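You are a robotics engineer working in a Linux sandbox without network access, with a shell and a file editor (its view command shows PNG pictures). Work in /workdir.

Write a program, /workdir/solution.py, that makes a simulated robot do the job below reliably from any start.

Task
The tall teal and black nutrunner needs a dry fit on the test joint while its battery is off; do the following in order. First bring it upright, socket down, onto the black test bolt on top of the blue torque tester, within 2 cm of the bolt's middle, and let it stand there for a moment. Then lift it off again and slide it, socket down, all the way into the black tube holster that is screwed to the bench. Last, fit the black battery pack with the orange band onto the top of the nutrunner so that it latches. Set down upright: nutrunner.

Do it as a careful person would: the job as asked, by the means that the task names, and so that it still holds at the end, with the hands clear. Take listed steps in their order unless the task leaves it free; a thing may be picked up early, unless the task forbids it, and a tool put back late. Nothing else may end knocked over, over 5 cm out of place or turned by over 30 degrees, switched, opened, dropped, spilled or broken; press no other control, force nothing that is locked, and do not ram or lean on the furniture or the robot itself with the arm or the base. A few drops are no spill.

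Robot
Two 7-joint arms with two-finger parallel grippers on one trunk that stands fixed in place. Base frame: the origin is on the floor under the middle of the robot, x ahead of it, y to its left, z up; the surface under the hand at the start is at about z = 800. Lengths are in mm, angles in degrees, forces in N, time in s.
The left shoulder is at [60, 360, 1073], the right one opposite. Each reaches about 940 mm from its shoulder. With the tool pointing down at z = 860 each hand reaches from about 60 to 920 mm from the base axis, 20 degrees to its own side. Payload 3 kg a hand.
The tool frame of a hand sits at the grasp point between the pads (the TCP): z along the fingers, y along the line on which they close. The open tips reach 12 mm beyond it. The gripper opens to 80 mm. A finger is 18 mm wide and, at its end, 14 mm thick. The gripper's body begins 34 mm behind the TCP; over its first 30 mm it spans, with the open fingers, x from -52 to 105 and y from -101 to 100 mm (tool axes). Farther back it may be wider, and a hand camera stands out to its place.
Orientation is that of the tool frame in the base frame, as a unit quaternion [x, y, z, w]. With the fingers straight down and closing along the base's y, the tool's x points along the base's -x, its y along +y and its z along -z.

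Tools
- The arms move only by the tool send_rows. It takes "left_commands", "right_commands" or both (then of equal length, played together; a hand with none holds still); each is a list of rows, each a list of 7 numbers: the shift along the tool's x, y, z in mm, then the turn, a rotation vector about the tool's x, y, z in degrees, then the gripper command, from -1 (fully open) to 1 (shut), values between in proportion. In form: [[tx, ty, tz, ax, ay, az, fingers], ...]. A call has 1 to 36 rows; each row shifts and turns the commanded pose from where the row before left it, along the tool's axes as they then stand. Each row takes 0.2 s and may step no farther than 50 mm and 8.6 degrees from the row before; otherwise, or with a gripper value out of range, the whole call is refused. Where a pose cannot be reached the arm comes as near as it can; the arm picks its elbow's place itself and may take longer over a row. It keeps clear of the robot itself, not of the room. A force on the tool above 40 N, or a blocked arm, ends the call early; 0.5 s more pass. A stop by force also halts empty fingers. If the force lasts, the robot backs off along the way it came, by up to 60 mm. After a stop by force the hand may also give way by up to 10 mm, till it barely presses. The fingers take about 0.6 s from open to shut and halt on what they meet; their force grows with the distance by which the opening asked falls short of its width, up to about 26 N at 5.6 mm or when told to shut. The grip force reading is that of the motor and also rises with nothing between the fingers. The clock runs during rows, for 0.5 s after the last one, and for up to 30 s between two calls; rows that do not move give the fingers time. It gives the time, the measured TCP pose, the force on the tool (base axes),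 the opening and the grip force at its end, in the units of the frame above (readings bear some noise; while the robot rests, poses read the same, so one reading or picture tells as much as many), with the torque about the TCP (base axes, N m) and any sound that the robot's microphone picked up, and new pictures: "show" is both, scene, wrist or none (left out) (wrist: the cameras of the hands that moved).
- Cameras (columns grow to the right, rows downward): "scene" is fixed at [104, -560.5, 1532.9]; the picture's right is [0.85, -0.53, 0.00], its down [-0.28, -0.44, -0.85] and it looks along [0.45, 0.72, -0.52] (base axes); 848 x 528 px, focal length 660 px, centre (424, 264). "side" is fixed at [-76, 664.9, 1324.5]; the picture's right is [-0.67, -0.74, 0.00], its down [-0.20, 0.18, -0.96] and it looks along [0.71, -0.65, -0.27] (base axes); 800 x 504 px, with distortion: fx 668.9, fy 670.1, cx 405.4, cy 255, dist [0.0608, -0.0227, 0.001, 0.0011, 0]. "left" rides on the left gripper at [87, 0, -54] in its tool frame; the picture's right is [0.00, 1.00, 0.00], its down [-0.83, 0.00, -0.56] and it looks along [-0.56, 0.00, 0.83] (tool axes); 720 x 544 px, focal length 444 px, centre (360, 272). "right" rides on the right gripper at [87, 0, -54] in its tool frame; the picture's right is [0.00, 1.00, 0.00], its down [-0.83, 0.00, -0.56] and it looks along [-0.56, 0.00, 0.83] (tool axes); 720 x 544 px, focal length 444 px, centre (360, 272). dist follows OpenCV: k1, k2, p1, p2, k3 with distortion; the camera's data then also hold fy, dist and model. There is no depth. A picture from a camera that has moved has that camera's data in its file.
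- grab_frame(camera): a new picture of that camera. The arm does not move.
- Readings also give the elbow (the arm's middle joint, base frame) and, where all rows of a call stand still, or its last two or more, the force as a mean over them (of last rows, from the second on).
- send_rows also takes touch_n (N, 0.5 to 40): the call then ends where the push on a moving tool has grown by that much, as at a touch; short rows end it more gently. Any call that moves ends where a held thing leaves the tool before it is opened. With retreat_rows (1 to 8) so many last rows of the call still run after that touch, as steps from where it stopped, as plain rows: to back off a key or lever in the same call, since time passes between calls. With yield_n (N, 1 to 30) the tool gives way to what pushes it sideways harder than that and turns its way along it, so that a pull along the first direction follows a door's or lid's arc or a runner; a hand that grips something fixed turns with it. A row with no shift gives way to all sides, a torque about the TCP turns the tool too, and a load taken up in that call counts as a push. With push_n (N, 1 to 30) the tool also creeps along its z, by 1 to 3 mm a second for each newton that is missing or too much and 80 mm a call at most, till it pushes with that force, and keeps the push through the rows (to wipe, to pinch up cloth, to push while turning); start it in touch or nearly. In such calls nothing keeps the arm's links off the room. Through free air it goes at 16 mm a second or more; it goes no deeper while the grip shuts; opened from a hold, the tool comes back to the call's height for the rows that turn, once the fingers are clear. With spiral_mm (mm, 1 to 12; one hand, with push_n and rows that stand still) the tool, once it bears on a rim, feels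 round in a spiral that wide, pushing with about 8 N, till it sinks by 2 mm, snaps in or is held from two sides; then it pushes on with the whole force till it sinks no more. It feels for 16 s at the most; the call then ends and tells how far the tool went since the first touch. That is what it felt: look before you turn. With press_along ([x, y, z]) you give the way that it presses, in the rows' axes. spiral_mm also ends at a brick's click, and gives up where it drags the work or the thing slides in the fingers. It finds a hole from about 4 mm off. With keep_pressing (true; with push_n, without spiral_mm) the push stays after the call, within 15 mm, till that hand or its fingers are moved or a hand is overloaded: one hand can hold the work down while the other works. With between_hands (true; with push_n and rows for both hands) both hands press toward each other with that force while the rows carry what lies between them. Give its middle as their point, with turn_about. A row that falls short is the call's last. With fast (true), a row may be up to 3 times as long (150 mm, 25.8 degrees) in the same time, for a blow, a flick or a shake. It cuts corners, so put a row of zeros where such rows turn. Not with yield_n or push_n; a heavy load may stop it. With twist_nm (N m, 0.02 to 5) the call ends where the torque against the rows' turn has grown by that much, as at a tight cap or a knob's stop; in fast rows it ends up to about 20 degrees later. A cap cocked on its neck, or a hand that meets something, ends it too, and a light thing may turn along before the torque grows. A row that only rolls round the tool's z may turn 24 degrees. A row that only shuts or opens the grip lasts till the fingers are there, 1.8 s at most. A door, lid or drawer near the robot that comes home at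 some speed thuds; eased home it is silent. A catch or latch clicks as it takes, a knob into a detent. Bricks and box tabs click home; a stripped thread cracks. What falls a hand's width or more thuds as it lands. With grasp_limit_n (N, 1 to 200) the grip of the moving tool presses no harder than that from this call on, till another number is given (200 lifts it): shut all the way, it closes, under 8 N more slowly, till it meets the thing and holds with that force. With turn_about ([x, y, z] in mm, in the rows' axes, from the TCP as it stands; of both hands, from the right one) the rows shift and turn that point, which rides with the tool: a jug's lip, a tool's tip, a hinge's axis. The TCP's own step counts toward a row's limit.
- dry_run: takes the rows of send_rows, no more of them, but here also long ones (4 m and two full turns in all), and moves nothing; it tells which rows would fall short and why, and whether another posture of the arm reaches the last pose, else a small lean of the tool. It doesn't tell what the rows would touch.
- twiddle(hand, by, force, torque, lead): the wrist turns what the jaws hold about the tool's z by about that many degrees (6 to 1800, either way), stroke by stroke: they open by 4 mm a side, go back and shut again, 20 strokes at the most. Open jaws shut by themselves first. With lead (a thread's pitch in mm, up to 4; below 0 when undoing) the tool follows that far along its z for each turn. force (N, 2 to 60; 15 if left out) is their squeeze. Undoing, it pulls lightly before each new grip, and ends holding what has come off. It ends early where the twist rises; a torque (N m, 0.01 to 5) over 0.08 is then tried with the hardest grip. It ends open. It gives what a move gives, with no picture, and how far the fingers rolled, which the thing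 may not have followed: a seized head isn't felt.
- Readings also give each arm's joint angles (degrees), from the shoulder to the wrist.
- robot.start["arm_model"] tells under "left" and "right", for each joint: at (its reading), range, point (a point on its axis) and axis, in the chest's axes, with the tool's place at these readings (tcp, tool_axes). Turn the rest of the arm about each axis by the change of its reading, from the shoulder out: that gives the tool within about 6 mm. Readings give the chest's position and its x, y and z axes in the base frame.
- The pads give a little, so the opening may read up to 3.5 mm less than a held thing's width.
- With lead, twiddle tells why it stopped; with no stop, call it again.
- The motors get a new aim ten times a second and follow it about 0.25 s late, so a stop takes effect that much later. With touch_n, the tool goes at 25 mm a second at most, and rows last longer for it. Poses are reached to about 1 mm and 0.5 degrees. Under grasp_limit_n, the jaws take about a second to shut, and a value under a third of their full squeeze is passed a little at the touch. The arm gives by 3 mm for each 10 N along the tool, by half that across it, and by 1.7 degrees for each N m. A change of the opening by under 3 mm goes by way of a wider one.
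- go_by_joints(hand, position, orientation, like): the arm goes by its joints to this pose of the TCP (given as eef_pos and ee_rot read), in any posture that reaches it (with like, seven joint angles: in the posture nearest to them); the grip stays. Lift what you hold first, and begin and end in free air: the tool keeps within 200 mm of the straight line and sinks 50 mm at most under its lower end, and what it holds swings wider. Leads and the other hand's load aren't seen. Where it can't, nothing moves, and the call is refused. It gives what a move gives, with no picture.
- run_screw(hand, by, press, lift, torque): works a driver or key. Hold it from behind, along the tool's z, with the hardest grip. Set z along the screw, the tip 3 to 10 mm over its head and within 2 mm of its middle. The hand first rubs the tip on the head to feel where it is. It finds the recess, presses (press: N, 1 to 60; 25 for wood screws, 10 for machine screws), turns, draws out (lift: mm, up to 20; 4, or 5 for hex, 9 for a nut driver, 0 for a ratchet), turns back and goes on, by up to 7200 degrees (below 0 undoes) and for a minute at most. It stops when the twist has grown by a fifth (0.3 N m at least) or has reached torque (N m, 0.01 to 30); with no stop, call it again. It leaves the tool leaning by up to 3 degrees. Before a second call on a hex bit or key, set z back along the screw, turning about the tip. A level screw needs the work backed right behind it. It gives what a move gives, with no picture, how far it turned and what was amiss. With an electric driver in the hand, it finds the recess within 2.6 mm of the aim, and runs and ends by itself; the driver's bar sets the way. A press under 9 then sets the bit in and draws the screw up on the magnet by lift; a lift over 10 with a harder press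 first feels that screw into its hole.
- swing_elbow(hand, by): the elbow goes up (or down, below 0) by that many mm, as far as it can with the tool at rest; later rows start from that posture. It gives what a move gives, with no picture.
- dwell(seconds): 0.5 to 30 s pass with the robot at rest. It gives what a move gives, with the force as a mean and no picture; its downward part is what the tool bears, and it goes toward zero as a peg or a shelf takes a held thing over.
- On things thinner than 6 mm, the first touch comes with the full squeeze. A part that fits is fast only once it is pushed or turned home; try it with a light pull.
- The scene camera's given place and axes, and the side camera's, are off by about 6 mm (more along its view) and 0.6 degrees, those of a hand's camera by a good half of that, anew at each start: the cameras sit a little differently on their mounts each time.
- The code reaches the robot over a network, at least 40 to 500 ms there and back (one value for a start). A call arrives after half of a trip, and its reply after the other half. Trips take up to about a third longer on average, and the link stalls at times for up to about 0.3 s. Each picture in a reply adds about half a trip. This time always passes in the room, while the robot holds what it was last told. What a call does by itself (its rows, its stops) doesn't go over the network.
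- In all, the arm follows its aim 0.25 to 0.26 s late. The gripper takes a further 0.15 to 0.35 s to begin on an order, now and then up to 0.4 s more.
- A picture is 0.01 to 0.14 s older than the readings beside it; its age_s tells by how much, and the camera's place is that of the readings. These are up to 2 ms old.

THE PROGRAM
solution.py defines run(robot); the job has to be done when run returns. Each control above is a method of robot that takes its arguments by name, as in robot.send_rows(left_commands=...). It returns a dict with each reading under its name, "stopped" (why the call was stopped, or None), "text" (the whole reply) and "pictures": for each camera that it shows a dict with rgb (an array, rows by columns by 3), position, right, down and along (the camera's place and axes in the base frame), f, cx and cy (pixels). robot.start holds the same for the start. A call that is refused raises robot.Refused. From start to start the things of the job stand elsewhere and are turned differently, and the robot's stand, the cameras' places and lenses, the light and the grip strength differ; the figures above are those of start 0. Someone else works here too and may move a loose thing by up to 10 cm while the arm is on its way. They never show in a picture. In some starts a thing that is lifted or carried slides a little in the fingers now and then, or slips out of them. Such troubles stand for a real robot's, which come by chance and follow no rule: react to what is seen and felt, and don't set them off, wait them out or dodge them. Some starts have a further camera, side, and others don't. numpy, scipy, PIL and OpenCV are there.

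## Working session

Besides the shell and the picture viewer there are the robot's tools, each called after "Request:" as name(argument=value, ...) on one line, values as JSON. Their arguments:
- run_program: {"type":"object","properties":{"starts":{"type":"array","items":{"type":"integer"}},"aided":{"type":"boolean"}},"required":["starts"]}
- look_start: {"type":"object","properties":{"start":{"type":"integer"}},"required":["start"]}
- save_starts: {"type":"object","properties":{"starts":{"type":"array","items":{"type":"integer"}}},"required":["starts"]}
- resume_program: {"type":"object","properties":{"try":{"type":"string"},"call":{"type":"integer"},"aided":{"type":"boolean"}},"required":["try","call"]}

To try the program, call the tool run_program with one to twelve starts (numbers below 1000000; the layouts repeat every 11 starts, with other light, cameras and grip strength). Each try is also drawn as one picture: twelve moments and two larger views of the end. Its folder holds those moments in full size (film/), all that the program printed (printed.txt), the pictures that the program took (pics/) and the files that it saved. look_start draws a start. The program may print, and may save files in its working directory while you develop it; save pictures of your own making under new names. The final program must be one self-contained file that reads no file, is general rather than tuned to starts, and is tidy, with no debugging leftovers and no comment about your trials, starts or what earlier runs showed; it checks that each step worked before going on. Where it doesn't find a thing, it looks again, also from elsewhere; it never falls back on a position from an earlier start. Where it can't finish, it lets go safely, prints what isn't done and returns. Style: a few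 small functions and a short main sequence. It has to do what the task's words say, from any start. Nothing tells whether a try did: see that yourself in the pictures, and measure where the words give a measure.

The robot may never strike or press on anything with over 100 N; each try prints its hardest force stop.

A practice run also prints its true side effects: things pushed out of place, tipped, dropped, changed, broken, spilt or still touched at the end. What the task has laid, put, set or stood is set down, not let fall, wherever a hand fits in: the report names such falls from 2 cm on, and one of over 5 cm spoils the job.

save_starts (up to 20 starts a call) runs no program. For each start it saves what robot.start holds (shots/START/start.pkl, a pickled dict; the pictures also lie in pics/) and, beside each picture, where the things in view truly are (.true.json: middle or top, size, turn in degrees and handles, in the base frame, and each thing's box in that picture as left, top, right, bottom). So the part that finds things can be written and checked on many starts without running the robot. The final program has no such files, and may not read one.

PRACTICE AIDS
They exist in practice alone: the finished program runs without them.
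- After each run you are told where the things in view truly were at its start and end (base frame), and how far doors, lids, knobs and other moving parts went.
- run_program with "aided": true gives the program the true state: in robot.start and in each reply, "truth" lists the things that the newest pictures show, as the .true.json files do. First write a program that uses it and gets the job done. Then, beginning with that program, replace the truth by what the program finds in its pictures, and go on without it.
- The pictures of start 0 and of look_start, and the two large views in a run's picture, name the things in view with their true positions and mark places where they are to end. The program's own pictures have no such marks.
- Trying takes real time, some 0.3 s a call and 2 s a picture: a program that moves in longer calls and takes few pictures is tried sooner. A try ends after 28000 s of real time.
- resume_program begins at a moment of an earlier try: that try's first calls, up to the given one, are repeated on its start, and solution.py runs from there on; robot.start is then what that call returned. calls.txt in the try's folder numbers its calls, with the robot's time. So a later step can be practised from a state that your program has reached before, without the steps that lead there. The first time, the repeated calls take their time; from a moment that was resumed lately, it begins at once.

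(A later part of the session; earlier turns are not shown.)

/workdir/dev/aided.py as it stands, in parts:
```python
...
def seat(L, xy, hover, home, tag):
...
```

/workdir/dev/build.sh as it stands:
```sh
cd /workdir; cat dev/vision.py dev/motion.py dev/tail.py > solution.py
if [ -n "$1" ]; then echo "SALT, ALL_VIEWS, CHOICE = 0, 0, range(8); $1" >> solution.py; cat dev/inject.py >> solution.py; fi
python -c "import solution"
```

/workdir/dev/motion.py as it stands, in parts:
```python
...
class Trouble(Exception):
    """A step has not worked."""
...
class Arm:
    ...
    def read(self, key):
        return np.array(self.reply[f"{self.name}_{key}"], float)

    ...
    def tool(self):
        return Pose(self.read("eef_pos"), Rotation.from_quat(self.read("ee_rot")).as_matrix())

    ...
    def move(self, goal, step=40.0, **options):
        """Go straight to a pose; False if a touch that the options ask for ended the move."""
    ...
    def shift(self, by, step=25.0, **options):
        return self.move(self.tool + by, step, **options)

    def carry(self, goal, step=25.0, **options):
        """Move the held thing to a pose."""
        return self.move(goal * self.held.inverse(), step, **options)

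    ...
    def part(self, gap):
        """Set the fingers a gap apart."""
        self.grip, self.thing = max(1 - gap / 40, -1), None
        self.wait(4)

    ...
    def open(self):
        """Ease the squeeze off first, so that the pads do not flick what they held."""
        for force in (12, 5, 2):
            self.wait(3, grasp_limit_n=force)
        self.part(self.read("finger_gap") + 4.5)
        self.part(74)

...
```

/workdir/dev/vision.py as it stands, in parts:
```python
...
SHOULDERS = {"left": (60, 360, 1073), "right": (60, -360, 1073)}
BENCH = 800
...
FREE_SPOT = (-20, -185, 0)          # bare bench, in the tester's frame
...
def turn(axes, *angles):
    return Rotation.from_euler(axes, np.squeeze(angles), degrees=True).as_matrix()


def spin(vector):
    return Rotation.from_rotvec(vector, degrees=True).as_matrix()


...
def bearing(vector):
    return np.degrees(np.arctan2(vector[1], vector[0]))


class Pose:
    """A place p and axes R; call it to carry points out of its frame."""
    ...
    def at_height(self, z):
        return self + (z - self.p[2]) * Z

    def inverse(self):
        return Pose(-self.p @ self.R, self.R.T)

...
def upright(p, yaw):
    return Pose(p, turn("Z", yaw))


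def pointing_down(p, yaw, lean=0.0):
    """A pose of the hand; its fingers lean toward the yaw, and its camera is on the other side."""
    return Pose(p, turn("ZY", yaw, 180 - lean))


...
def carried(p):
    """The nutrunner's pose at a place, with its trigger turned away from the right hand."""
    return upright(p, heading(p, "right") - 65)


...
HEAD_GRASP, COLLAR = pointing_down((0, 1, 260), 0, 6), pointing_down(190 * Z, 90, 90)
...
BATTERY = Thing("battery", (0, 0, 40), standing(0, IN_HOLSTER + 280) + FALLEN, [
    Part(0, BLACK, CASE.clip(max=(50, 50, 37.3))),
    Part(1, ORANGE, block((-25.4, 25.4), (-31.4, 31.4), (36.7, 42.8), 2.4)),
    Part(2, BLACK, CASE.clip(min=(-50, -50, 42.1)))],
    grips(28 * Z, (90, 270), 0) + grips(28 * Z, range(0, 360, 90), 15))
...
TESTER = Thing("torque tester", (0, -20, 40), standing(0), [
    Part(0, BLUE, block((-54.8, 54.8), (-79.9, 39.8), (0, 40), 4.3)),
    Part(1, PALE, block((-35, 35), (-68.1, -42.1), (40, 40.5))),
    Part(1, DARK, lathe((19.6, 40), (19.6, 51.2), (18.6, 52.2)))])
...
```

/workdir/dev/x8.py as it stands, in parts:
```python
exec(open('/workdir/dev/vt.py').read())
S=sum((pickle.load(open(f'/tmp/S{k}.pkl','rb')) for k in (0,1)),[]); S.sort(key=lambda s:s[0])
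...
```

```bash
cd /workdir; cat > /tmp/t.py <<'E'
exec(open('/workdir/dev/vt.py').read())
def span(hand,side='left'):
    shoulder = hand.inverse()(SHOULDERS[side])
    return np.linalg.norm(hand(turn("Z", bearing(shoulder)) @ (88, 0, -207)) - SHOULDERS[side])
for d in [(0,0),(50,0),(50,50),(0,-50)]:
    b=carried(np.array([700+d[0],75+d[1],854.7]))*HEAD_GRASP; h=carried(np.array([720+d[0],220+d[1],815.5]))
    print(d,[round(span(x)) for x in (b,b+12*Z,b+45*Z,h*HEAD_GRASP,h*HEAD_GRASP+88*Z)],[round(span(h*Pose(280*Z)*g)) for g in BATTERY.grasps])
E
python /tmp/t.py
cat > dev/inject.py <<'E'

# ================= staged battery troubles (development only)
_over, _find, _latch, _see, _st = carry_over, find_battery, latch, see_at, {}
def _kind(arm):
    if 'rng' not in _st:
        _st['rng'] = rng = np.random.default_rng(int(arm.robot.start['pictures']['left']['rgb'].sum()) + SALT)
        _st['kind'] = CHOICE[rng.integers(len(CHOICE))]; print('INJECT achieve/', _st['kind'])
        if _st['kind'] == 3: _st['flips'] = 2
    return _st['kind']
def find_battery(arm):
    pose = _find(arm); _kind(arm)
    if _st.get('flips'):
        _st['flips'] -= 1
        return pose * Pose(52 * Z, turn("Y", 180))
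    return pose
def carry_over(arm, places, seat):
    kind, rng = _kind(arm), _st['rng']
    if kind not in (0, 1, 2): return _over(arm, places, seat)
    _st['kind'] = None
    aside = upright(places[TESTER.name](FREE_SPOT), seat.yaw).at_height(seat.p[2] + 40)
    arm.carry(aside.at_height(BENCH + 70))
    s = rng.uniform(0, 1)
    if kind == 0: arm.carry(aside); arm.carry(aside + s * (seat((0, -16, 40)) - aside.p))
    a = rng.uniform(0, 6.28); t = 8 if kind == 0 else 50
    if kind: arm.carry(aside.at_height(BENCH + 150)); a = 1.57 if kind == 1 else 0
    arm.move(arm.tool * Pose(R=spin([t * np.cos(a), t * np.sin(a), 0])))
    arm.part(80); arm.shift(60 * Z)
    arm.move(pointing_down(arm.tool.p, arm.tool.yaw))
    raise Trouble('injected drop')
def latch(arm, seat):
    kind, rng = _kind(arm), _st['rng']
    if kind == 4:
        _st['kind'] = None; arm.carry(seat * Pose((0, -16, rng.uniform(15, 40)))); arm.part(80); raise Trouble('injected drop')
    if kind == 6:
        _st['kind'] = None; arm.carry(seat * Pose((0, 4, 20))); raise Trouble('injected no latch')
    if kind == 7: seat = seat * Pose((rng.choice([-3.5, 3.5]), 0, 0))
    return _latch(arm, seat)
def see_at(arm, thing, home):
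    if thing is BATTERY and _kind(arm) == 5:
        _st['kind'] = None; raise Trouble('injected not seen')
    return _see(arm, thing, home)
E
sh dev/build.sh "CHOICE=[4,4,5,6,7,7]"
```

```text
(0, 0) [638, 643, 656, 600, 635] [641, 641, 584, 628, 698, 652]
(50, 0) [681, 685, 698, 647, 679] [686, 686, 630, 671, 742, 700]
(50, 50) [665, 669, 682, 640, 672] [678, 678, 623, 662, 734, 694]
(0, -50) [658, 663, 676, 612, 646] [652, 652, 595, 641, 709, 662]
```

Request:
run_program(starts=[132,88,136,137,138,139,140,141,142,143,144,145], aided=true)

```text
start 132: the program ran to its end; ended at 603 s after 217 calls; force stops 0; side effects: none; picture: runs/070_start132/film.png
truly, at the start (base frame, mm): cordless nutrunner middle [418.0, 140.0, 940.0], turned -103.0 degrees; torque tester middle [680.0, 75.0, 826.0], turned -90.0 degrees; tool holster top [720.0, 220.0, 812.0], turned -90.0 degrees; direction switch middle [405.0, 113.0, 1062.0], slid to 0.0 (shut 0.0, open 12.0); nutrunner trigger middle [444.0, 134.0, 1000.0], slid to -0.0 (shut 0.0, open 6.0); pallet switch middle [675.0, 405.0, 882.0], turned to 0.0 degrees (shut 0.0, open 90.0); slide switch middle [675.0, 495.0, 882.0], turned to 0.0 degrees (shut 0.0, open 90.0); emergency stop button middle [770.0, 390.0, 898.0], slid to 0.0 (shut 0.0, open 8.0)
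truly, at the end (base frame, mm): cordless nutrunner middle [721.0, 221.0, 954.0], turned -23.0 degrees; torque tester middle [680.0, 75.0, 826.0], turned -90.0 degrees; tool holster top [720.0, 220.0, 812.0], turned -90.0 degrees; battery pack middle [722.0, 222.0, 1120.0], turned -23.0 degrees; direction switch middle [747.0, 206.0, 1076.0], slid to 0.4 (shut 0.0, open 12.0); nutrunner trigger middle [732.0, 246.0, 1013.0], slid to -0.0 (shut 0.0, open 6.0); left nest clamp middle [705.0, -319.0, 882.0], turned to 0.0 degrees (shut 0.0, open 100.0); seat pan middle [729.0, -560.0, 843.0], turned -90.0 degrees; alignment pin middle [645.0, -250.0, 827.0], turned -70.0 degrees; pallet switch middle [675.0, 405.0, 882.0], turned to 0.0 degrees (shut 0.0, open 90.0); test bolt middle [700.0, 75.0, 856.0], turned to 0.0 degrees (shut 0.0, open 790.0); emergency stop button middle [770.0, 390.0, 898.0], slid to 0.0 (shut 0.0, open 8.0); right nest clamp middle [705.0, -801.0, 882.0], turned to 0.0 degrees (shut 0.0, open 100.0)
truly, parts that move: direction switch slides from 0 (shut) to 12 (open) mm: 0 at the start, 0 to 0.4 on the way, 0.4 at the end; nutrunner trigger slides from 0 (shut) to 6 (open) mm: -0 at the start, -0 to -0 on the way, -0 at the end; pallet switch turns from 0 (shut) to 90 (open) degrees: 0 at the start, 0 to 0 on the way, 0 at the end; slide switch turns from 0 (shut) to 90 (open) degrees: 0 at the start, 0 to 0 on the way, 0 at the end; emergency stop button slides from 0 (shut) to 8 (open) mm: 0 at the start, 0 to 0 on the way, 0 at the end; left nest clamp turns from 0 (shut) to 100 (open) degrees: 0 at the start, 0 to 0 on the way, 0 at the end; right nest clamp turns from 0 (shut) to 100 (open) degrees: 0 at the start, 0 to 0 on the way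, 0 at the end; test bolt turns from 0 (shut) to 790 (open) degrees: 0 at the start, 0 to 0 on the way, 0 at the end
                                                                                                                                                                                                                                                                                                                                                                                                                                                                                                                                                                                                                                                                                                                                                                                                                                                                                                                                                                                                                                                                                                                                                                                                                                                                                                                                                                                                                                                                                                                                                                                                                                                                                                                                                                                                                                                                                                                                                                                                                                                                                                                                                                                                                                                                                                                                                                           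                                                                                                                                                                                                                RETURNED

start 88: the program ran to its end; ended at 376 s after 145 calls; force stops 0; side effects: none; picture: runs/070_start88/film.png
truly, at the start (base frame, mm): cordless nutrunner middle [418.0, 140.0, 940.0], turned -103.0 degrees; torque tester middle [680.0, 75.0, 826.0], turned -90.0 degrees; tool holster top [720.0, 220.0, 812.0], turned -90.0 degrees; direction switch middle [405.0, 113.0, 1062.0], slid to 0.0 (shut 0.0, open 12.0); nutrunner trigger middle [444.0, 134.0, 1000.0], slid to -0.0 (shut 0.0, open 6.0)
truly, at the end (base frame, mm): cordless nutrunner middle [721.0, 221.0, 954.0], turned -23.0 degrees; torque tester middle [680.0, 75.0, 826.0], turned -90.0 degrees; tool holster top [720.0, 220.0, 812.0], turned -90.0 degrees; battery pack middle [722.0, 222.0, 1120.0], turned -23.0 degrees; direction switch middle [747.0, 205.0, 1076.0], slid to 0.1 (shut 0.0, open 12.0); nutrunner trigger middle [732.0, 246.0, 1014.0], slid to -0.0 (shut 0.0, open 6.0); left nest clamp middle [705.0, -320.0, 882.0], turned to 0.0 degrees (shut 0.0, open 100.0); seat pan middle [729.0, -560.0, 843.0], turned -90.0 degrees; pallet switch middle [675.0, 405.0, 882.0], turned to 0.0 degrees (shut 0.0, open 90.0); alignment pin middle [645.0, -215.0, 827.0], turned -90.0 degrees; emergency stop button middle [770.0, 390.0, 898.0], slid to 0.0 (shut 0.0, open 8.0); test bolt middle [700.0, 75.0, 856.0], turned to 0.0 degrees (shut 0.0, open 790.0); right nest clamp middle [705.0, -801.0, 882.0], turned to 0.0 degrees (shut 0.0, open 100.0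)
truly, parts that move: direction switch slides from 0 (shut) to 12 (open) mm: 0 at the start, 0 to 0.2 on the way, 0.1 at the end; nutrunner trigger slides from 0 (shut) to 6 (open) mm: -0 at the start, -0 to -0 on the way, -0 at the end; left nest clamp turns from 0 (shut) to 100 (open) degrees: 0 at the start, 0 to 0 on the way, 0 at the end; right nest clamp turns from 0 (shut) to 100 (open) degrees: 0 at the start, 0 to 0 on the way, 0 at the end; test bolt turns from 0 (shut) to 790 (open) degrees: 0 at the start, 0 to 0 on the way, 0 at the end; pallet switch turns from 0 (shut) to 90 (open) degrees: 0 at the start, 0 to 0 on the way, 0 at the end; emergency stop button slides from 0 (shut) to 8 (open) mm: 0 at the start, 0 to 0 on the way, 0 at the end; scanner trigger slides from 0 (shut) to 4 (open) mm: -0 at the start, -0 to -0 on the way, -0 at the end
                                                                                                                                                                                                                                                                                                                                                                                                                                                                                                                                                                                                                                                                                                                                                                                                                                                                                                                                                                                                                                                                                                                                                                                                                                                                                                                                                                                                                                                                                                                                                                                 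                                                                                                                                                                                                                                                                                                                                                                                                                                                                                                                                                                                                                                                                                                                                                                                                                                                                                                                                                                                                          RETURNED

start 136: the program ran to its end; ended at 714 s after 275 calls; force stops 0; side effects: none; picture: runs/070_start136/film.png
truly, at the start (base frame, mm): cordless nutrunner middle [399.0, 296.0, 940.0], turned -179.0 degrees; torque tester middle [680.0, 125.0, 826.0], turned -90.0 degrees; tool holster top [720.0, 270.0, 812.0], turned -90.0 degrees; direction switch middle [369.0, 301.0, 1062.0], slid to 0.0 (shut 0.0, open 12.0); battery pack middle [480.0, -100.0, 826.0], turned -90.0 degrees; flange bolt middle [645.0, 5.0, 826.0], turned -90.0 degrees; flange bolt middle [645.0, -40.0, 826.0], turned -67.0 degrees; flange bolt middle [645.0, -85.0, 826.0], turned -44.0 degrees; flange bolt middle [680.0, 5.0, 826.0], turned -21.0 degrees; flange bolt middle [680.0, -40.0, 826.0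], turned 2.0 degrees; flange bolt middle [680.0, -85.0, 826.0], turned 25.0 degrees; test bolt middle [700.0, 125.0, 856.0], turned to 0.0 degrees (shut 0.0, open 790.0)
truly, at the end (base frame, mm): cordless nutrunner middle [720.0, 271.0, 953.0], turned -22.0 degrees; torque tester middle [680.0, 125.0, 826.0], turned -90.0 degrees; tool holster top [720.0, 270.0, 812.0], turned -90.0 degrees; battery pack middle [719.0, 273.0, 1119.0], turned -22.0 degrees; direction switch middle [744.0, 256.0, 1076.0], slid to 0.1 (shut 0.0, open 12.0); nutrunner trigger middle [730.0, 297.0, 1013.0], slid to -0.0 (shut 0.0, open 6.0); seat pan middle [729.0, -510.0, 843.0], turned -90.0 degrees; left nest clamp middle [705.0, -270.0, 882.0], turned to 0.0 degrees (shut 0.0, open 100.0); right nest clamp middle [705.0, -751.0, 882.0], turned to 0.0 degrees (shut 0.0, open 100.0); pallet switch middle [675.0, 455.0, 882.0], turned to 0.0 degrees (shut 0.0, open 90.0); emergency stop button middle [770.0, 440.0, 898.0], slid to 0.0 (shut 0.0, open 8.0); test bolt middle [700.0, 125.0, 856.0], turned to 1.3 degrees (shut 0.0, open 790.0); alignment pin middle [645.0, -200.0, 827.0], turned -70.0 degrees
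truly, parts that move: direction switch slides from 0 (shut) to 12 (open) mm: 0 at the start, 0 to 0.1 on the way, 0.1 at the end; test bolt turns from 0 (shut) to 790 (open) degrees: 0 at the start, 0 to 1.3 on the way, 1.3 at the end; left nest clamp turns from 0 (shut) to 100 (open) degrees: 0 at the start, 0 to 0 on the way, 0 at the end; right nest clamp turns from 0 (shut) to 100 (open) degrees: 0 at the start, 0 to 0 on the way, 0 at the end; nutrunner trigger slides from 0 (shut) to 6 (open) mm: -0 at the start, -0 to -0 on the way, -0 at the end; pallet switch turns from 0 (shut) to 90 (open) degrees: 0 at the start, 0 to 0 on the way, 0 at the end; emergency stop button slides from 0 (shut) to 8 (open) mm: 0 at the start, 0 to 0 on the way, 0 at the end; scanner trigger slides from 0 (shut) to 4 (open) mm: -0 at the start, -0 to -0 on the way, -0 at the end
                                                                                                                                                                                                                                                                                                                                                                                                                                                                                                                                                                                                                                                                                                                                                                                                                                                                                                                                                                                                                                                                                                                                                                                                                                                                                                                                                                                                                                                                                                                                                                               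                                                                                                                                                                                                                                                                                                                                                                                                                                                                                                                                                                                                                                                                                                                                                                                                                                                                                                                                                                                                            RETURNED

start 137: the program ran to its end; ended at 1225 s after 337 calls; force stops 0; side effects: none; picture: runs/070_start137/film.png
truly, at the start (base frame, mm): cordless nutrunner middle [582.0, 83.0, 940.0], turned 170.0 degrees; torque tester middle [730.0, 125.0, 826.0], turned -90.0 degrees; tool holster top [770.0, 270.0, 812.0], turned -90.0 degrees; direction switch middle [554.0, 94.0, 1062.0], slid to 0.0 (shut 0.0, open 12.0); nutrunner trigger middle [577.0, 56.0, 1000.0], slid to -0.0 (shut 0.0, open 6.0); battery pack middle [530.0, -100.0, 826.0], turned -90.0 degrees; left nest clamp middle [755.0, -269.0, 882.0], turned to 0.0 degrees (shut 0.0, open 100.0); pallet switch middle [725.0, 455.0, 882.0], turned to 0.0 degrees (shut 0.0, open 90.0); flange bolt middle [695.0,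 -85.0, 826.0], turned -44.0 degrees; alignment pin middle [695.0, -165.0, 827.0], turned -90.0 degrees; alignment pin middle [695.0, -200.0, 827.0], turned -70.0 degrees; flange bolt middle [695.0, -40.0, 826.0], turned -67.0 degrees; flange bolt middle [730.0, -85.0, 826.0], turned 25.0 degrees; emergency stop button middle [820.0, 440.0, 898.0], slid to 0.0 (shut 0.0, open 8.0); flange bolt middle [730.0, -40.0, 826.0], turned 2.0 degrees; flange bolt middle [695.0, 5.0, 826.0], turned -90.0 degrees
truly, at the end (base frame, mm): cordless nutrunner middle [771.0, 270.0, 954.0], turned -23.0 degrees; torque tester middle [730.0, 125.0, 826.0], turned -90.0 degrees; tool holster top [770.0, 270.0, 812.0], turned -90.0 degrees; battery pack middle [773.0, 271.0, 1120.0], turned -23.0 degrees; direction switch middle [798.0, 253.0, 1076.0], slid to 0.2 (shut 0.0, open 12.0); nutrunner trigger middle [783.0, 295.0, 1014.0], slid to -0.0 (shut 0.0, open 6.0); seat pan middle [779.0, -510.0, 843.0], turned -90.0 degrees; left nest clamp middle [755.0, -269.0, 882.0], turned to 0.0 degrees (shut 0.0, open 100.0); pallet switch middle [725.0, 455.0, 882.0], turned to 0.0 degrees (shut 0.0, open 90.0); alignment pin middle [695.0, -200.0, 827.0], turned -70.0 degrees
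truly, parts that move: direction switch slides from 0 (shut) to 12 (open) mm: 0 at the start, 0 to 0.3 on the way, 0.2 at the end; nutrunner trigger slides from 0 (shut) to 6 (open) mm: -0 at the start, -0 to -0 on the way, -0 at the end; left nest clamp turns from 0 (shut) to 100 (open) degrees: 0 at the start, 0 to 0 on the way, 0 at the end; pallet switch turns from 0 (shut) to 90 (open) degrees: 0 at the start, 0 to 0 on the way, 0 at the end; emergency stop button slides from 0 (shut) to 8 (open) mm: 0 at the start, 0 to 0 on the way, 0 at the end; test bolt turns from 0 (shut) to 790 (open) degrees: 0 at the start, 0 to 0 on the way, 0 at the end; scanner trigger slides from 0 (shut) to 4 (open) mm: -0 at the start, -0 to -0 on the way, -0 at the end; slide switch turns from 0 (shut) to 90 (open) degrees: 0 at the start, 0 to 0 on the way, 0 at the end
                                                                                                                                                                                                                                                                                                                                                                                                                                                                                                                                                                                                                                                                                                                                                                                                                                                                                                                                                                                                                                                                                                                                                                                                                                                                                                                                                                                                                                                                                                                                                                                        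                                                                                                                                                                                                                                                                                                                                                                                                                                                                                                                                                                                                                                                                                                                                                                                                                                                                                                                                                                                                   RETURNED

start 138: the program ran to its end; ended at 373 s after 152 calls; force stops 0; side effects: none; picture: runs/070_start138/film.png
truly, at the start (base frame, mm): cordless nutrunner middle [490.0, -26.0, 940.0], turned 139.0 degrees; torque tester middle [680.0, 25.0, 826.0], turned -90.0 degrees; tool holster top [720.0, 170.0, 812.0], turned -90.0 degrees; direction switch middle [471.0, -2.0, 1062.0], slid to 0.0 (shut 0.0, open 12.0); nutrunner trigger middle [472.0, -47.0, 1000.0], slid to -0.0 (shut 0.0, open 6.0); left nest clamp middle [705.0, -370.0, 882.0], turned to 0.0 degrees (shut 0.0, open 100.0); flange bolt middle [645.0, -185.0, 826.0], turned -44.0 degrees; flange bolt middle [645.0, -140.0, 826.0], turned -67.0 degrees; flange bolt middle [680.0, -185.0, 826.0], turned 25.0 degrees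; flange bolt middle [680.0, -140.0, 826.0], turned 2.0 degrees; flange bolt middle [645.0, -95.0, 826.0], turned -90.0 degrees; alignment pin middle [645.0, -265.0, 827.0], turned -90.0 degrees; flange bolt middle [715.0, -140.0, 826.0], turned 71.0 degrees; flange bolt middle [680.0, -95.0, 826.0], turned -21.0 degrees; battery pack middle [480.0, -200.0, 826.0], turned -90.0 degrees; alignment pin middle [645.0, -300.0, 827.0], turned -70.0 degrees
truly, at the end (base frame, mm): cordless nutrunner middle [720.0, 171.0, 955.0], turned -28.0 degrees; torque tester middle [680.0, 25.0, 826.0], turned -90.0 degrees; tool holster top [720.0, 170.0, 812.0], turned -90.0 degrees; battery pack middle [721.0, 174.0, 1121.0], turned -27.0 degrees; direction switch middle [744.0, 154.0, 1077.0], slid to 0.0 (shut 0.0, open 12.0); nutrunner trigger middle [733.0, 196.0, 1014.0], slid to -0.0 (shut 0.0, open 6.0); left nest clamp middle [705.0, -370.0, 882.0], turned to 0.0 degrees (shut 0.0, open 100.0); seat pan middle [729.0, -610.0, 843.0], turned -90.0 degrees; alignment pin middle [645.0, -300.0, 827.0], turned -70.0 degrees; alignment pin middle [645.0, -265.0, 827.0], turned -90.0 degrees; pallet switch middle [675.0, 355.0, 882.0], turned to 0.0 degrees (shut 0.0, open 90.0); emergency stop button middle [770.0, 340.0, 898.0], slid to 0.0 (shut 0.0, open 8.0); test bolt middle [700.0, 25.0, 856.0], turned to 0.0 degrees (shut 0.0, open 790.0); flange bolt middle [645.0, -185.0, 826.0], turned -44.0 degrees; flange bolt middle [680.0, -185.0, 826.0], turned 25.0 degrees
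truly, parts that move: direction switch slides from 0 (shut) to 12 (open) mm: 0 at the start, 0 to 0.1 on the way, 0 at the end; nutrunner trigger slides from 0 (shut) to 6 (open) mm: -0 at the start, -0 to -0 on the way, -0 at the end; left nest clamp turns from 0 (shut) to 100 (open) degrees: 0 at the start, 0 to 0 on the way, 0 at the end; test bolt turns from 0 (shut) to 790 (open) degrees: 0 at the start, 0 to 0 on the way, 0 at the end; pallet switch turns from 0 (shut) to 90 (open) degrees: 0 at the start, 0 to 0 on the way, 0 at the end; emergency stop button slides from 0 (shut) to 8 (open) mm: 0 at the start, 0 to 0 on the way, 0 at the end; scanner trigger slides from 0 (shut) to 4 (open) mm: -0 at the start, -0 to -0 on the way, -0 at the end; reset button slides from 0 (shut) to 4 (open) mm: -0 at the start, -0 to -0 on the way, -0 at the end
                                                                                                                                                                                                                                                                                                                                                                                                                                                                                                                                                                                                                                                                                                                                                                                                                                                                                                                                                                                                                                                                                                                                                                                                                                                                                                                                                                                                                                                                                                                                                                                           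                                                                                                                                                                                                                                                                                                                                                                                                                                                                                                                                                                                                                                                                                                                                                                                                                                                                                                                                                                                                RETURNED

start 139: the program ran to its end; ended at 559 s after 196 calls; force stops 0; side effects: none; picture: runs/070_start139/film.png
truly, at the start (base frame, mm): cordless nutrunner middle [444.0, 192.0, 940.0], turned -100.0 degrees; torque tester middle [680.0, 75.0, 826.0], turned -90.0 degrees; tool holster top [720.0, 220.0, 812.0], turned -90.0 degrees; nutrunner trigger middle [471.0, 187.0, 1000.0], slid to -0.0 (shut 0.0, open 6.0); pallet switch middle [675.0, 405.0, 882.0], turned to 0.0 degrees (shut 0.0, open 90.0); slide switch middle [675.0, 495.0, 882.0], turned to 0.0 degrees (shut 0.0, open 90.0); emergency stop button middle [770.0, 390.0, 898.0], slid to 0.0 (shut 0.0, open 8.0)
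truly, at the end (base frame, mm): cordless nutrunner middle [721.0, 221.0, 954.0], turned -23.0 degrees; torque tester middle [680.0, 75.0, 826.0], turned -90.0 degrees; tool holster top [720.0, 220.0, 812.0], turned -90.0 degrees; battery pack middle [721.0, 224.0, 1120.0], turned -23.0 degrees; nutrunner trigger middle [731.0, 247.0, 1013.0], slid to -0.0 (shut 0.0, open 6.0); left nest clamp middle [705.0, -319.0, 882.0], turned to 0.0 degrees (shut 0.0, open 100.0); seat pan middle [729.0, -560.0, 843.0], turned -90.0 degrees; alignment pin middle [645.0, -250.0, 827.0], turned -70.0 degrees; pallet switch middle [675.0, 405.0, 882.0], turned to 0.0 degrees (shut 0.0, open 90.0); alignment pin middle [645.0, -215.0, 827.0], turned -90.0 degrees; emergency stop button middle [770.0, 390.0, 898.0], slid to 0.0 (shut 0.0, open 8.0); test bolt middle [700.0, 75.0, 856.0], turned to 0.0 degrees (shut 0.0, open 790.0); right nest clamp middle [705.0, -801.0, 882.0], turned to 0.0 degrees (shut 0.0, open 100.0)
truly, parts that move: nutrunner trigger slides from 0 (shut) to 6 (open) mm: -0 at the start, -0 to -0 on the way, -0 at the end; pallet switch turns from 0 (shut) to 90 (open) degrees: 0 at the start, 0 to 0 on the way, 0 at the end; slide switch turns from 0 (shut) to 90 (open) degrees: 0 at the start, 0 to 0 on the way, 0 at the end; emergency stop button slides from 0 (shut) to 8 (open) mm: 0 at the start, 0 to 0 on the way, 0 at the end; left nest clamp turns from 0 (shut) to 100 (open) degrees: 0 at the start, 0 to 0 on the way, 0 at the end; right nest clamp turns from 0 (shut) to 100 (open) degrees: 0 at the start, 0 to 0 on the way, 0 at the end; direction switch slides from 0 (shut) to 12 (open) mm: 0 at the start, 0 to 0 on the way, 0 at the end; test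 bolt turns from 0 (shut) to 790 (open) degrees: 0 at the start, 0 to 0 on the way, 0 at the end
                                                                                                                                                                                                                                                                                                                                                                                                                                                                                                                                                                                                                                                                                                                                                                                                                                                                                                                                                                                                                                                                                                                                                                                                                                                                                                                                                                                                                                                                                                                                                                                                                                                                                                                                                                                                                                                                                                                                                                                                                                                                                                                                                                                                                                                                                                                                                                                               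                                                                                                                                                                                            RETURNED

start 140: the program ran to its end; ended at 375 s after 159 calls; force stops 0; side effects: none; picture: runs/070_start140/film.png
truly, at the start (base frame, mm): cordless nutrunner middle [450.0, -23.0, 940.0], turned 119.0 degrees; torque tester middle [680.0, 75.0, 826.0], turned -90.0 degrees; tool holster top [720.0, 220.0, 812.0], turned -90.0 degrees; direction switch middle [441.0, 6.0, 1062.0], slid to 0.0 (shut 0.0, open 12.0); nutrunner trigger middle [426.0, -36.0, 1000.0], slid to -0.0 (shut 0.0, open 6.0); pallet switch middle [675.0, 405.0, 882.0], turned to 0.0 degrees (shut 0.0, open 90.0)
truly, at the end (base frame, mm): cordless nutrunner middle [720.0, 221.0, 955.0], turned -23.0 degrees; torque tester middle [680.0, 75.0, 826.0], turned -90.0 degrees; tool holster top [720.0, 220.0, 812.0], turned -90.0 degrees; battery pack middle [720.0, 223.0, 1121.0], turned -23.0 degrees; direction switch middle [745.0, 206.0, 1077.0], slid to 0.1 (shut 0.0, open 12.0); nutrunner trigger middle [731.0, 247.0, 1014.0], slid to -0.0 (shut 0.0, open 6.0); left nest clamp middle [705.0, -320.0, 882.0], turned to 0.0 degrees (shut 0.0, open 100.0); seat pan middle [729.0, -560.0, 843.0], turned -90.0 degrees; alignment pin middle [645.0, -250.0, 827.0], turned -70.0 degrees; pallet switch middle [675.0, 405.0, 882.0], turned to 0.0 degrees (shut 0.0, open 90.0); alignment pin middle [645.0, -215.0, 827.0], turned -90.0 degrees; emergency stop button middle [770.0, 390.0, 898.0], slid to 0.0 (shut 0.0, open 8.0); test bolt middle [700.0, 75.0, 856.0], turned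 to 0.0 degrees (shut 0.0, open 790.0); right nest clamp middle [705.0, -801.0, 882.0], turned to 0.0 degrees (shut 0.0, open 100.0)
truly, parts that move: direction switch slides from 0 (shut) to 12 (open) mm: 0 at the start, 0 to 0.1 on the way, 0.1 at the end; nutrunner trigger slides from 0 (shut) to 6 (open) mm: -0 at the start, -0 to -0 on the way, -0 at the end; pallet switch turns from 0 (shut) to 90 (open) degrees: 0 at the start, 0 to 0 on the way, 0 at the end; left nest clamp turns from 0 (shut) to 100 (open) degrees: 0 at the start, 0 to 0 on the way, 0 at the end; right nest clamp turns from 0 (shut) to 100 (open) degrees: 0 at the start, 0 to 0 on the way, 0 at the end; test bolt turns from 0 (shut) to 790 (open) degrees: 0 at the start, 0 to 0 on the way, 0 at the end; emergency stop button slides from 0 (shut) to 8 (open) mm: 0 at the start, 0 to 0 on the way, 0 at the end; scanner trigger slides from 0 (shut) to 4 (open) mm: -0 at the start, -0 to -0 on the way, -0 at the end
                                                                                                                                                                                                                                                                                                                                                                                                                                                                                                                                                                                                                                                                                                                                                                                                                                                                                                                                                                                                                                                                                                                                                                                                                                                                                                                                                                                                                                              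                                                                                                                                                                                                                                                                                                                                                                                                                                                                                                                                                                                                                                                                                                                                                                                                                                                                                                                                                                                                                                                                                                                                             RETURNED

start 141: the program ran to its end; ended at 1113 s after 309 calls; force stops 0; side effects: none; picture: runs/070_start141/film.png
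truly, at the start (base frame, mm): cordless nutrunner middle [543.0, 344.0, 940.0], turned -151.0 degrees; torque tester middle [730.0, 125.0, 826.0], turned -90.0 degrees; tool holster top [770.0, 270.0, 812.0], turned -90.0 degrees; direction switch middle [514.0, 335.0, 1062.0], slid to 0.0 (shut 0.0, open 12.0); nutrunner trigger middle [556.0, 320.0, 1000.0], slid to -0.0 (shut 0.0, open 6.0)
truly, at the end (base frame, mm): cordless nutrunner middle [769.0, 271.0, 954.0], turned -22.0 degrees; torque tester middle [730.0, 125.0, 826.0], turned -90.0 degrees; tool holster top [770.0, 270.0, 812.0], turned -90.0 degrees; battery pack middle [763.0, 256.0, 1120.0], turned -22.0 degrees; direction switch middle [793.0, 255.0, 1077.0], slid to 0.1 (shut 0.0, open 12.0); nutrunner trigger middle [779.0, 296.0, 1014.0], slid to -0.0 (shut 0.0, open 6.0); seat pan middle [779.0, -510.0, 843.0], turned -90.0 degrees; left nest clamp middle [755.0, -270.0, 882.0], turned to 0.0 degrees (shut 0.0, open 100.0); right nest clamp middle [755.0, -751.0, 882.0], turned to 0.0 degrees (shut 0.0, open 100.0); pallet switch middle [725.0, 455.0, 882.0], turned to 0.0 degrees (shut 0.0, open 90.0); alignment pin middle [695.0, -200.0, 827.0], turned -70.0 degrees
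truly, parts that move: direction switch slides from 0 (shut) to 12 (open) mm: 0 at the start, 0 to 0.2 on the way, 0.1 at the end; nutrunner trigger slides from 0 (shut) to 6 (open) mm: -0 at the start, -0 to -0 on the way, -0 at the end; left nest clamp turns from 0 (shut) to 100 (open) degrees: 0 at the start, 0 to 0 on the way, 0 at the end; right nest clamp turns from 0 (shut) to 100 (open) degrees: 0 at the start, 0 to 0 on the way, 0 at the end; test bolt turns from 0 (shut) to 790 (open) degrees: 0 at the start, 0 to 0 on the way, -0 at the end; pallet switch turns from 0 (shut) to 90 (open) degrees: 0 at the start, 0 to 0 on the way, 0 at the end; emergency stop button slides from 0 (shut) to 8 (open) mm: 0 at the start, 0 to 0 on the way, 0 at the end; scanner trigger slides from 0 (shut) to 4 (open) mm: -0 at the start, -0 to -0 on the way, -0 at the end
                                                                                                                                                                                                                                                                                                                                                                                                                                                                                                                                                                                                                                                                                                                                                                                                                                                                                                                                                                                                                                                                                                                                                                                                                                                                                                                                                                                                                                                                                                                                                                                  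                                                                                                                                                                                                                                                                                                                                                                                                                                                                                                                                                                                                                                                                                                                                                                                                                                                                                                                                                                                                         RETURNED

start 142: the program ran to its end; ended at 468 s after 161 calls; force stops 0; side effects: none; picture: runs/070_start142/film.png
truly, at the start (base frame, mm): cordless nutrunner middle [586.0, 94.0, 940.0], turned -107.0 degrees; torque tester middle [680.0, 75.0, 826.0], turned -90.0 degrees; tool holster top [720.0, 220.0, 812.0], turned -90.0 degrees; direction switch middle [572.0, 67.0, 1062.0], slid to 0.0 (shut 0.0, open 12.0); nutrunner trigger middle [612.0, 86.0, 1000.0], slid to -0.0 (shut 0.0, open 6.0); pallet switch middle [675.0, 405.0, 882.0], turned to 0.0 degrees (shut 0.0, open 90.0)
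truly, at the end (base frame, mm): cordless nutrunner middle [720.0, 221.0, 952.0], turned -23.0 degrees; torque tester middle [680.0, 75.0, 826.0], turned -90.0 degrees; tool holster top [720.0, 220.0, 812.0], turned -90.0 degrees; battery pack middle [720.0, 223.0, 1118.0], turned -23.0 degrees; direction switch middle [745.0, 206.0, 1074.0], slid to 0.0 (shut 0.0, open 12.0); nutrunner trigger middle [731.0, 247.0, 1012.0], slid to -0.0 (shut 0.0, open 6.0); left nest clamp middle [705.0, -320.0, 882.0], turned to 0.0 degrees (shut 0.0, open 100.0); seat pan middle [729.0, -560.0, 843.0], turned -90.0 degrees; alignment pin middle [645.0, -250.0, 827.0], turned -70.0 degrees; pallet switch middle [675.0, 405.0, 882.0], turned to 0.0 degrees (shut 0.0, open 90.0); alignment pin middle [645.0, -215.0, 827.0], turned -90.0 degrees; emergency stop button middle [770.0, 390.0, 898.0], slid to 0.0 (shut 0.0, open 8.0); test bolt middle [700.0, 75.0, 856.0], turned to 0.0 degrees (shut 0.0, open 790.0); right nest clamp middle [705.0, -801.0, 882.0], turned to 0.0 degrees (shut 0.0, open 100.0)
truly, parts that move: direction switch slides from 0 (shut) to 12 (open) mm: 0 at the start, 0 to 0.1 on the way, 0 at the end; nutrunner trigger slides from 0 (shut) to 6 (open) mm: -0 at the start, -0 to -0 on the way, -0 at the end; pallet switch turns from 0 (shut) to 90 (open) degrees: 0 at the start, 0 to 0 on the way, 0 at the end; left nest clamp turns from 0 (shut) to 100 (open) degrees: 0 at the start, 0 to 0 on the way, 0 at the end; right nest clamp turns from 0 (shut) to 100 (open) degrees: 0 at the start, 0 to 0 on the way, 0 at the end; test bolt turns from 0 (shut) to 790 (open) degrees: 0 at the start, 0 to 0 on the way, 0 at the end; emergency stop button slides from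 0 (shut) to 8 (open) mm: 0 at the start, 0 to 0 on the way, 0 at the end; scanner trigger slides from 0 (shut) to 4 (open) mm: -0 at the start, -0 to -0 on the way, -0 at the end
                                                                                                                                                                                                                                                                                                                                                                                                                                                                                                                                                                                                                                                                                                                                                                                                                                                                                                                                                                                                                                                                                                                                                                                                                                                                                                                                                                                                                                                                                                                                                                                                                                                                                                                                                                                                                                                                                                                                                                                                                                                                                                                                                                                                                                                                                                            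                                                                                                                                                                                                                                                                               RETURNED

start 143: the program ran to its end; ended at 366 s after 147 calls; force stops 0; side effects: none; picture: runs/070_start143/film.png
truly, at the start (base frame, mm): cordless nutrunner middle [418.0, 140.0, 940.0], turned -103.0 degrees; torque tester middle [680.0, 75.0, 826.0], turned -90.0 degrees; tool holster top [720.0, 220.0, 812.0], turned -90.0 degrees; direction switch middle [405.0, 113.0, 1062.0], slid to 0.0 (shut 0.0, open 12.0); nutrunner trigger middle [444.0, 134.0, 1000.0], slid to -0.0 (shut 0.0, open 6.0); pallet switch middle [675.0, 405.0, 882.0], turned to 0.0 degrees (shut 0.0, open 90.0); slide switch middle [675.0, 495.0, 882.0], turned to 0.0 degrees (shut 0.0, open 90.0); emergency stop button middle [770.0, 390.0, 898.0], slid to 0.0 (shut 0.0, open 8.0); clamp switch middle [675.0, 585.0, 882.0], turned to 0.0 degrees (shut 0.0, open 90.0); reset button middle [765.0, 495.0, 876.0], slid to -0.0 (shut 0.0, open 4.0)
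truly, at the end (base frame, mm): cordless nutrunner middle [721.0, 221.0, 955.0], turned -23.0 degrees; torque tester middle [680.0, 75.0, 826.0], turned -90.0 degrees; tool holster top [720.0, 220.0, 812.0], turned -90.0 degrees; battery pack middle [722.0, 223.0, 1121.0], turned -23.0 degrees; direction switch middle [746.0, 206.0, 1077.0], slid to 0.1 (shut 0.0, open 12.0); nutrunner trigger middle [732.0, 247.0, 1014.0], slid to -0.0 (shut 0.0, open 6.0); left nest clamp middle [705.0, -320.0, 882.0], turned to 0.0 degrees (shut 0.0, open 100.0); seat pan middle [729.0, -560.0, 843.0], turned -90.0 degrees; alignment pin middle [645.0, -250.0, 827.0], turned -70.0 degrees; pallet switch middle [675.0, 405.0, 882.0], turned to 0.0 degrees (shut 0.0, open 90.0); alignment pin middle [645.0, -215.0, 827.0], turned -90.0 degrees; emergency stop button middle [770.0, 390.0, 898.0], slid to 0.0 (shut 0.0, open 8.0); test bolt middle [700.0, 75.0, 856.0], turned to -0.0 degrees (shut 0.0, open 790.0); right nest clamp middle [705.0, -801.0, 882.0], turned to 0.0 degrees (shut 0.0, open 100.0)
truly, parts that move: direction switch slides from 0 (shut) to 12 (open) mm: 0 at the start, 0 to 0.2 on the way, 0.1 at the end; nutrunner trigger slides from 0 (shut) to 6 (open) mm: -0 at the start, -0 to -0 on the way, -0 at the end; pallet switch turns from 0 (shut) to 90 (open) degrees: 0 at the start, 0 to 0 on the way, 0 at the end; slide switch turns from 0 (shut) to 90 (open) degrees: 0 at the start, 0 to 0 on the way, 0 at the end; emergency stop button slides from 0 (shut) to 8 (open) mm: 0 at the start, 0 to 0 on the way, 0 at the end; clamp switch turns from 0 (shut) to 90 (open) degrees: 0 at the start, 0 to 0 on the way, 0 at the end; reset button slides from 0 (shut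) to 4 (open) mm: -0 at the start, -0 to -0 on the way, -0 at the end; left nest clamp turns from 0 (shut) to 100 (open) degrees: 0 at the start, 0 to 0 on the way, 0 at the end
                                                                                                                                                                                                                                                                                                                                                                                                                                                                                                                                                                                                                                                                                                                                                                                                                                                                                                                                                                                                                                                                                                                                                                                                                                                                                                                                                                                                                                                                                                                                                                                                                                                                                                                                                                                                                                                                                                                                                                                                                                                                                                                                                                                                                                                                                                              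                                                                                                                                                                                                                                                                             RETURNED

start 144: the program ran to its end; ended at 1020 s after 271 calls; force stops 0; side effects: none; picture: runs/070_start144/film.png
truly, at the start (base frame, mm): cordless nutrunner middle [606.0, 155.0, 940.0], turned -34.0 degrees; torque tester middle [680.0, 125.0, 826.0], turned -90.0 degrees; tool holster top [720.0, 270.0, 812.0], turned -90.0 degrees; direction switch middle [627.0, 134.0, 1062.0], slid to 0.0 (shut 0.0, open 12.0); nutrunner trigger middle [621.0, 177.0, 1000.0], slid to -0.0 (shut 0.0, open 6.0); pallet switch middle [675.0, 455.0, 882.0], turned to 0.0 degrees (shut 0.0, open 90.0); flange bolt middle [645.0, -85.0, 826.0], turned -44.0 degrees; flange bolt middle [645.0, -40.0, 826.0], turned -67.0 degrees
truly, at the end (base frame, mm): cordless nutrunner middle [721.0, 271.0, 955.0], turned -22.0 degrees; torque tester middle [680.0, 125.0, 826.0], turned -90.0 degrees; tool holster top [720.0, 270.0, 812.0], turned -90.0 degrees; battery pack middle [718.0, 257.0, 1121.0], turned -22.0 degrees; direction switch middle [747.0, 255.0, 1077.0], slid to 0.1 (shut 0.0, open 12.0); nutrunner trigger middle [732.0, 296.0, 1014.0], slid to -0.0 (shut 0.0, open 6.0); seat pan middle [729.0, -510.0, 843.0], turned -90.0 degrees; left nest clamp middle [705.0, -270.0, 882.0], turned to 0.0 degrees (shut 0.0, open 100.0); right nest clamp middle [705.0, -751.0, 882.0], turned to 0.0 degrees (shut 0.0, open 100.0); pallet switch middle [675.0, 455.0, 882.0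], turned to 0.0 degrees (shut 0.0, open 90.0); alignment pin middle [645.0, -200.0, 827.0], turned -70.0 degrees; emergency stop button middle [770.0, 440.0, 898.0], slid to 0.0 (shut 0.0, open 8.0)
truly, parts that move: direction switch slides from 0 (shut) to 12 (open) mm: 0 at the start, 0 to 0.3 on the way, 0.1 at the end; nutrunner trigger slides from 0 (shut) to 6 (open) mm: -0 at the start, -0 to -0 on the way, -0 at the end; pallet switch turns from 0 (shut) to 90 (open) degrees: 0 at the start, 0 to 0 on the way, 0 at the end; left nest clamp turns from 0 (shut) to 100 (open) degrees: 0 at the start, 0 to 0 on the way, 0 at the end; right nest clamp turns from 0 (shut) to 100 (open) degrees: 0 at the start, 0 to 0 on the way, 0 at the end; test bolt turns from 0 (shut) to 790 (open) degrees: 0 at the start, 0 to 0 on the way, 0 at the end; emergency stop button slides from 0 (shut) to 8 (open) mm: 0 at the start, 0 to 0 on the way, 0 at the end; scanner trigger slides from 0 (shut) to 4 (open) mm: -0 at the start, -0 to -0 on the way, -0 at the end
                                                                                                                                                                                                                                                                                                                                                                                                                                                                                                                                                                                                                                                                                                                                                                                                                                                                                                                                                                                                                                                                                                                                                                                                                                                                                                                                                                           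                                                                                                                                                                                                                                                                                                                                                                                                                                                                                                                                                                                                                                                                                                                                                                                                                                                                                                                                                                                                                                                                                                                                                                                                                RETURNED

start 145: the program ran to its end; ended at 472 s after 173 calls; force stops 0; side effects: none; picture: runs/070_start145/film.png
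truly, at the start (base frame, mm): cordless nutrunner middle [357.0, 190.0, 940.0], turned 133.0 degrees; torque tester middle [630.0, 75.0, 826.0], turned -90.0 degrees; tool holster top [670.0, 220.0, 812.0], turned -90.0 degrees; direction switch middle [341.0, 216.0, 1062.0], slid to 0.0 (shut 0.0, open 12.0); nutrunner trigger middle [337.0, 172.0, 1000.0], slid to -0.0 (shut 0.0, open 6.0); pallet switch middle [625.0, 405.0, 882.0], turned to 0.0 degrees (shut 0.0, open 90.0); slide switch middle [625.0, 495.0, 882.0], turned to 0.0 degrees (shut 0.0, open 90.0); emergency stop button middle [720.0, 390.0, 898.0], slid to 0.0 (shut 0.0, open 8.0); battery pack middle [430.0, -150.0, 826.0], turned -90.0 degrees
truly, at the end (base frame, mm): cordless nutrunner middle [671.0, 221.0, 954.0], turned -23.0 degrees; torque tester middle [630.0, 75.0, 826.0], turned -90.0 degrees; tool holster top [670.0, 220.0, 812.0], turned -90.0 degrees; battery pack middle [671.0, 224.0, 1120.0], turned -22.0 degrees; direction switch middle [696.0, 206.0, 1076.0], slid to 0.0 (shut 0.0, open 12.0); nutrunner trigger middle [681.0, 247.0, 1013.0], slid to -0.0 (shut 0.0, open 6.0); left nest clamp middle [655.0, -319.0, 882.0], turned to 0.0 degrees (shut 0.0, open 100.0); seat pan middle [679.0, -560.0, 843.0], turned -90.0 degrees; alignment pin middle [595.0, -250.0, 827.0], turned -70.0 degrees; pallet switch middle [625.0, 405.0, 882.0], turned to 0.0 degrees (shut 0.0, open 90.0); right nest clamp middle [655.0, -801.0, 882.0], turned to 0.0 degrees (shut 0.0, open 100.0); emergency stop button middle [720.0, 390.0, 898.0], slid to 0.0 (shut 0.0, open 8.0); test bolt middle [650.0, 75.0, 856.0], turned to 0.0 degrees (shut 0.0, open 790.0)
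truly, parts that move: direction switch slides from 0 (shut) to 12 (open) mm: 0 at the start, 0 to 0 on the way, 0 at the end; nutrunner trigger slides from 0 (shut) to 6 (open) mm: -0 at the start, -0 to -0 on the way, -0 at the end; pallet switch turns from 0 (shut) to 90 (open) degrees: 0 at the start, 0 to 0 on the way, 0 at the end; slide switch turns from 0 (shut) to 90 (open) degrees: 0 at the start, 0 to 0 on the way, 0 at the end; emergency stop button slides from 0 (shut) to 8 (open) mm: 0 at the start, 0 to 0 on the way, 0 at the end; left nest clamp turns from 0 (shut) to 100 (open) degrees: 0 at the start, 0 to 0 on the way, 0 at the end; right nest clamp turns from 0 (shut) to 100 (open) degrees: 0 at the start, 0 to 0 on the way, 0 at the end; test bolt turns from 0 (shut) to 790 (open) degrees: 0 at the start, 0 to 0 on the way, 0 at the end
                                                                                                                                                                                                                                                                                                                                                                                                                                                                                                                                                                                                                                                                                                                                                                                                                                                                                                                                                                                                                                                                                                                                                                                                                                                                                                                                                                                                                                                                                                                                                                                         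                                                                                                                                                                                                                                                                                                                                                                                                                                                                                                                                                                                                                                                                                                                                                                                                                                                                                                                                                                                                  RETURNED
```

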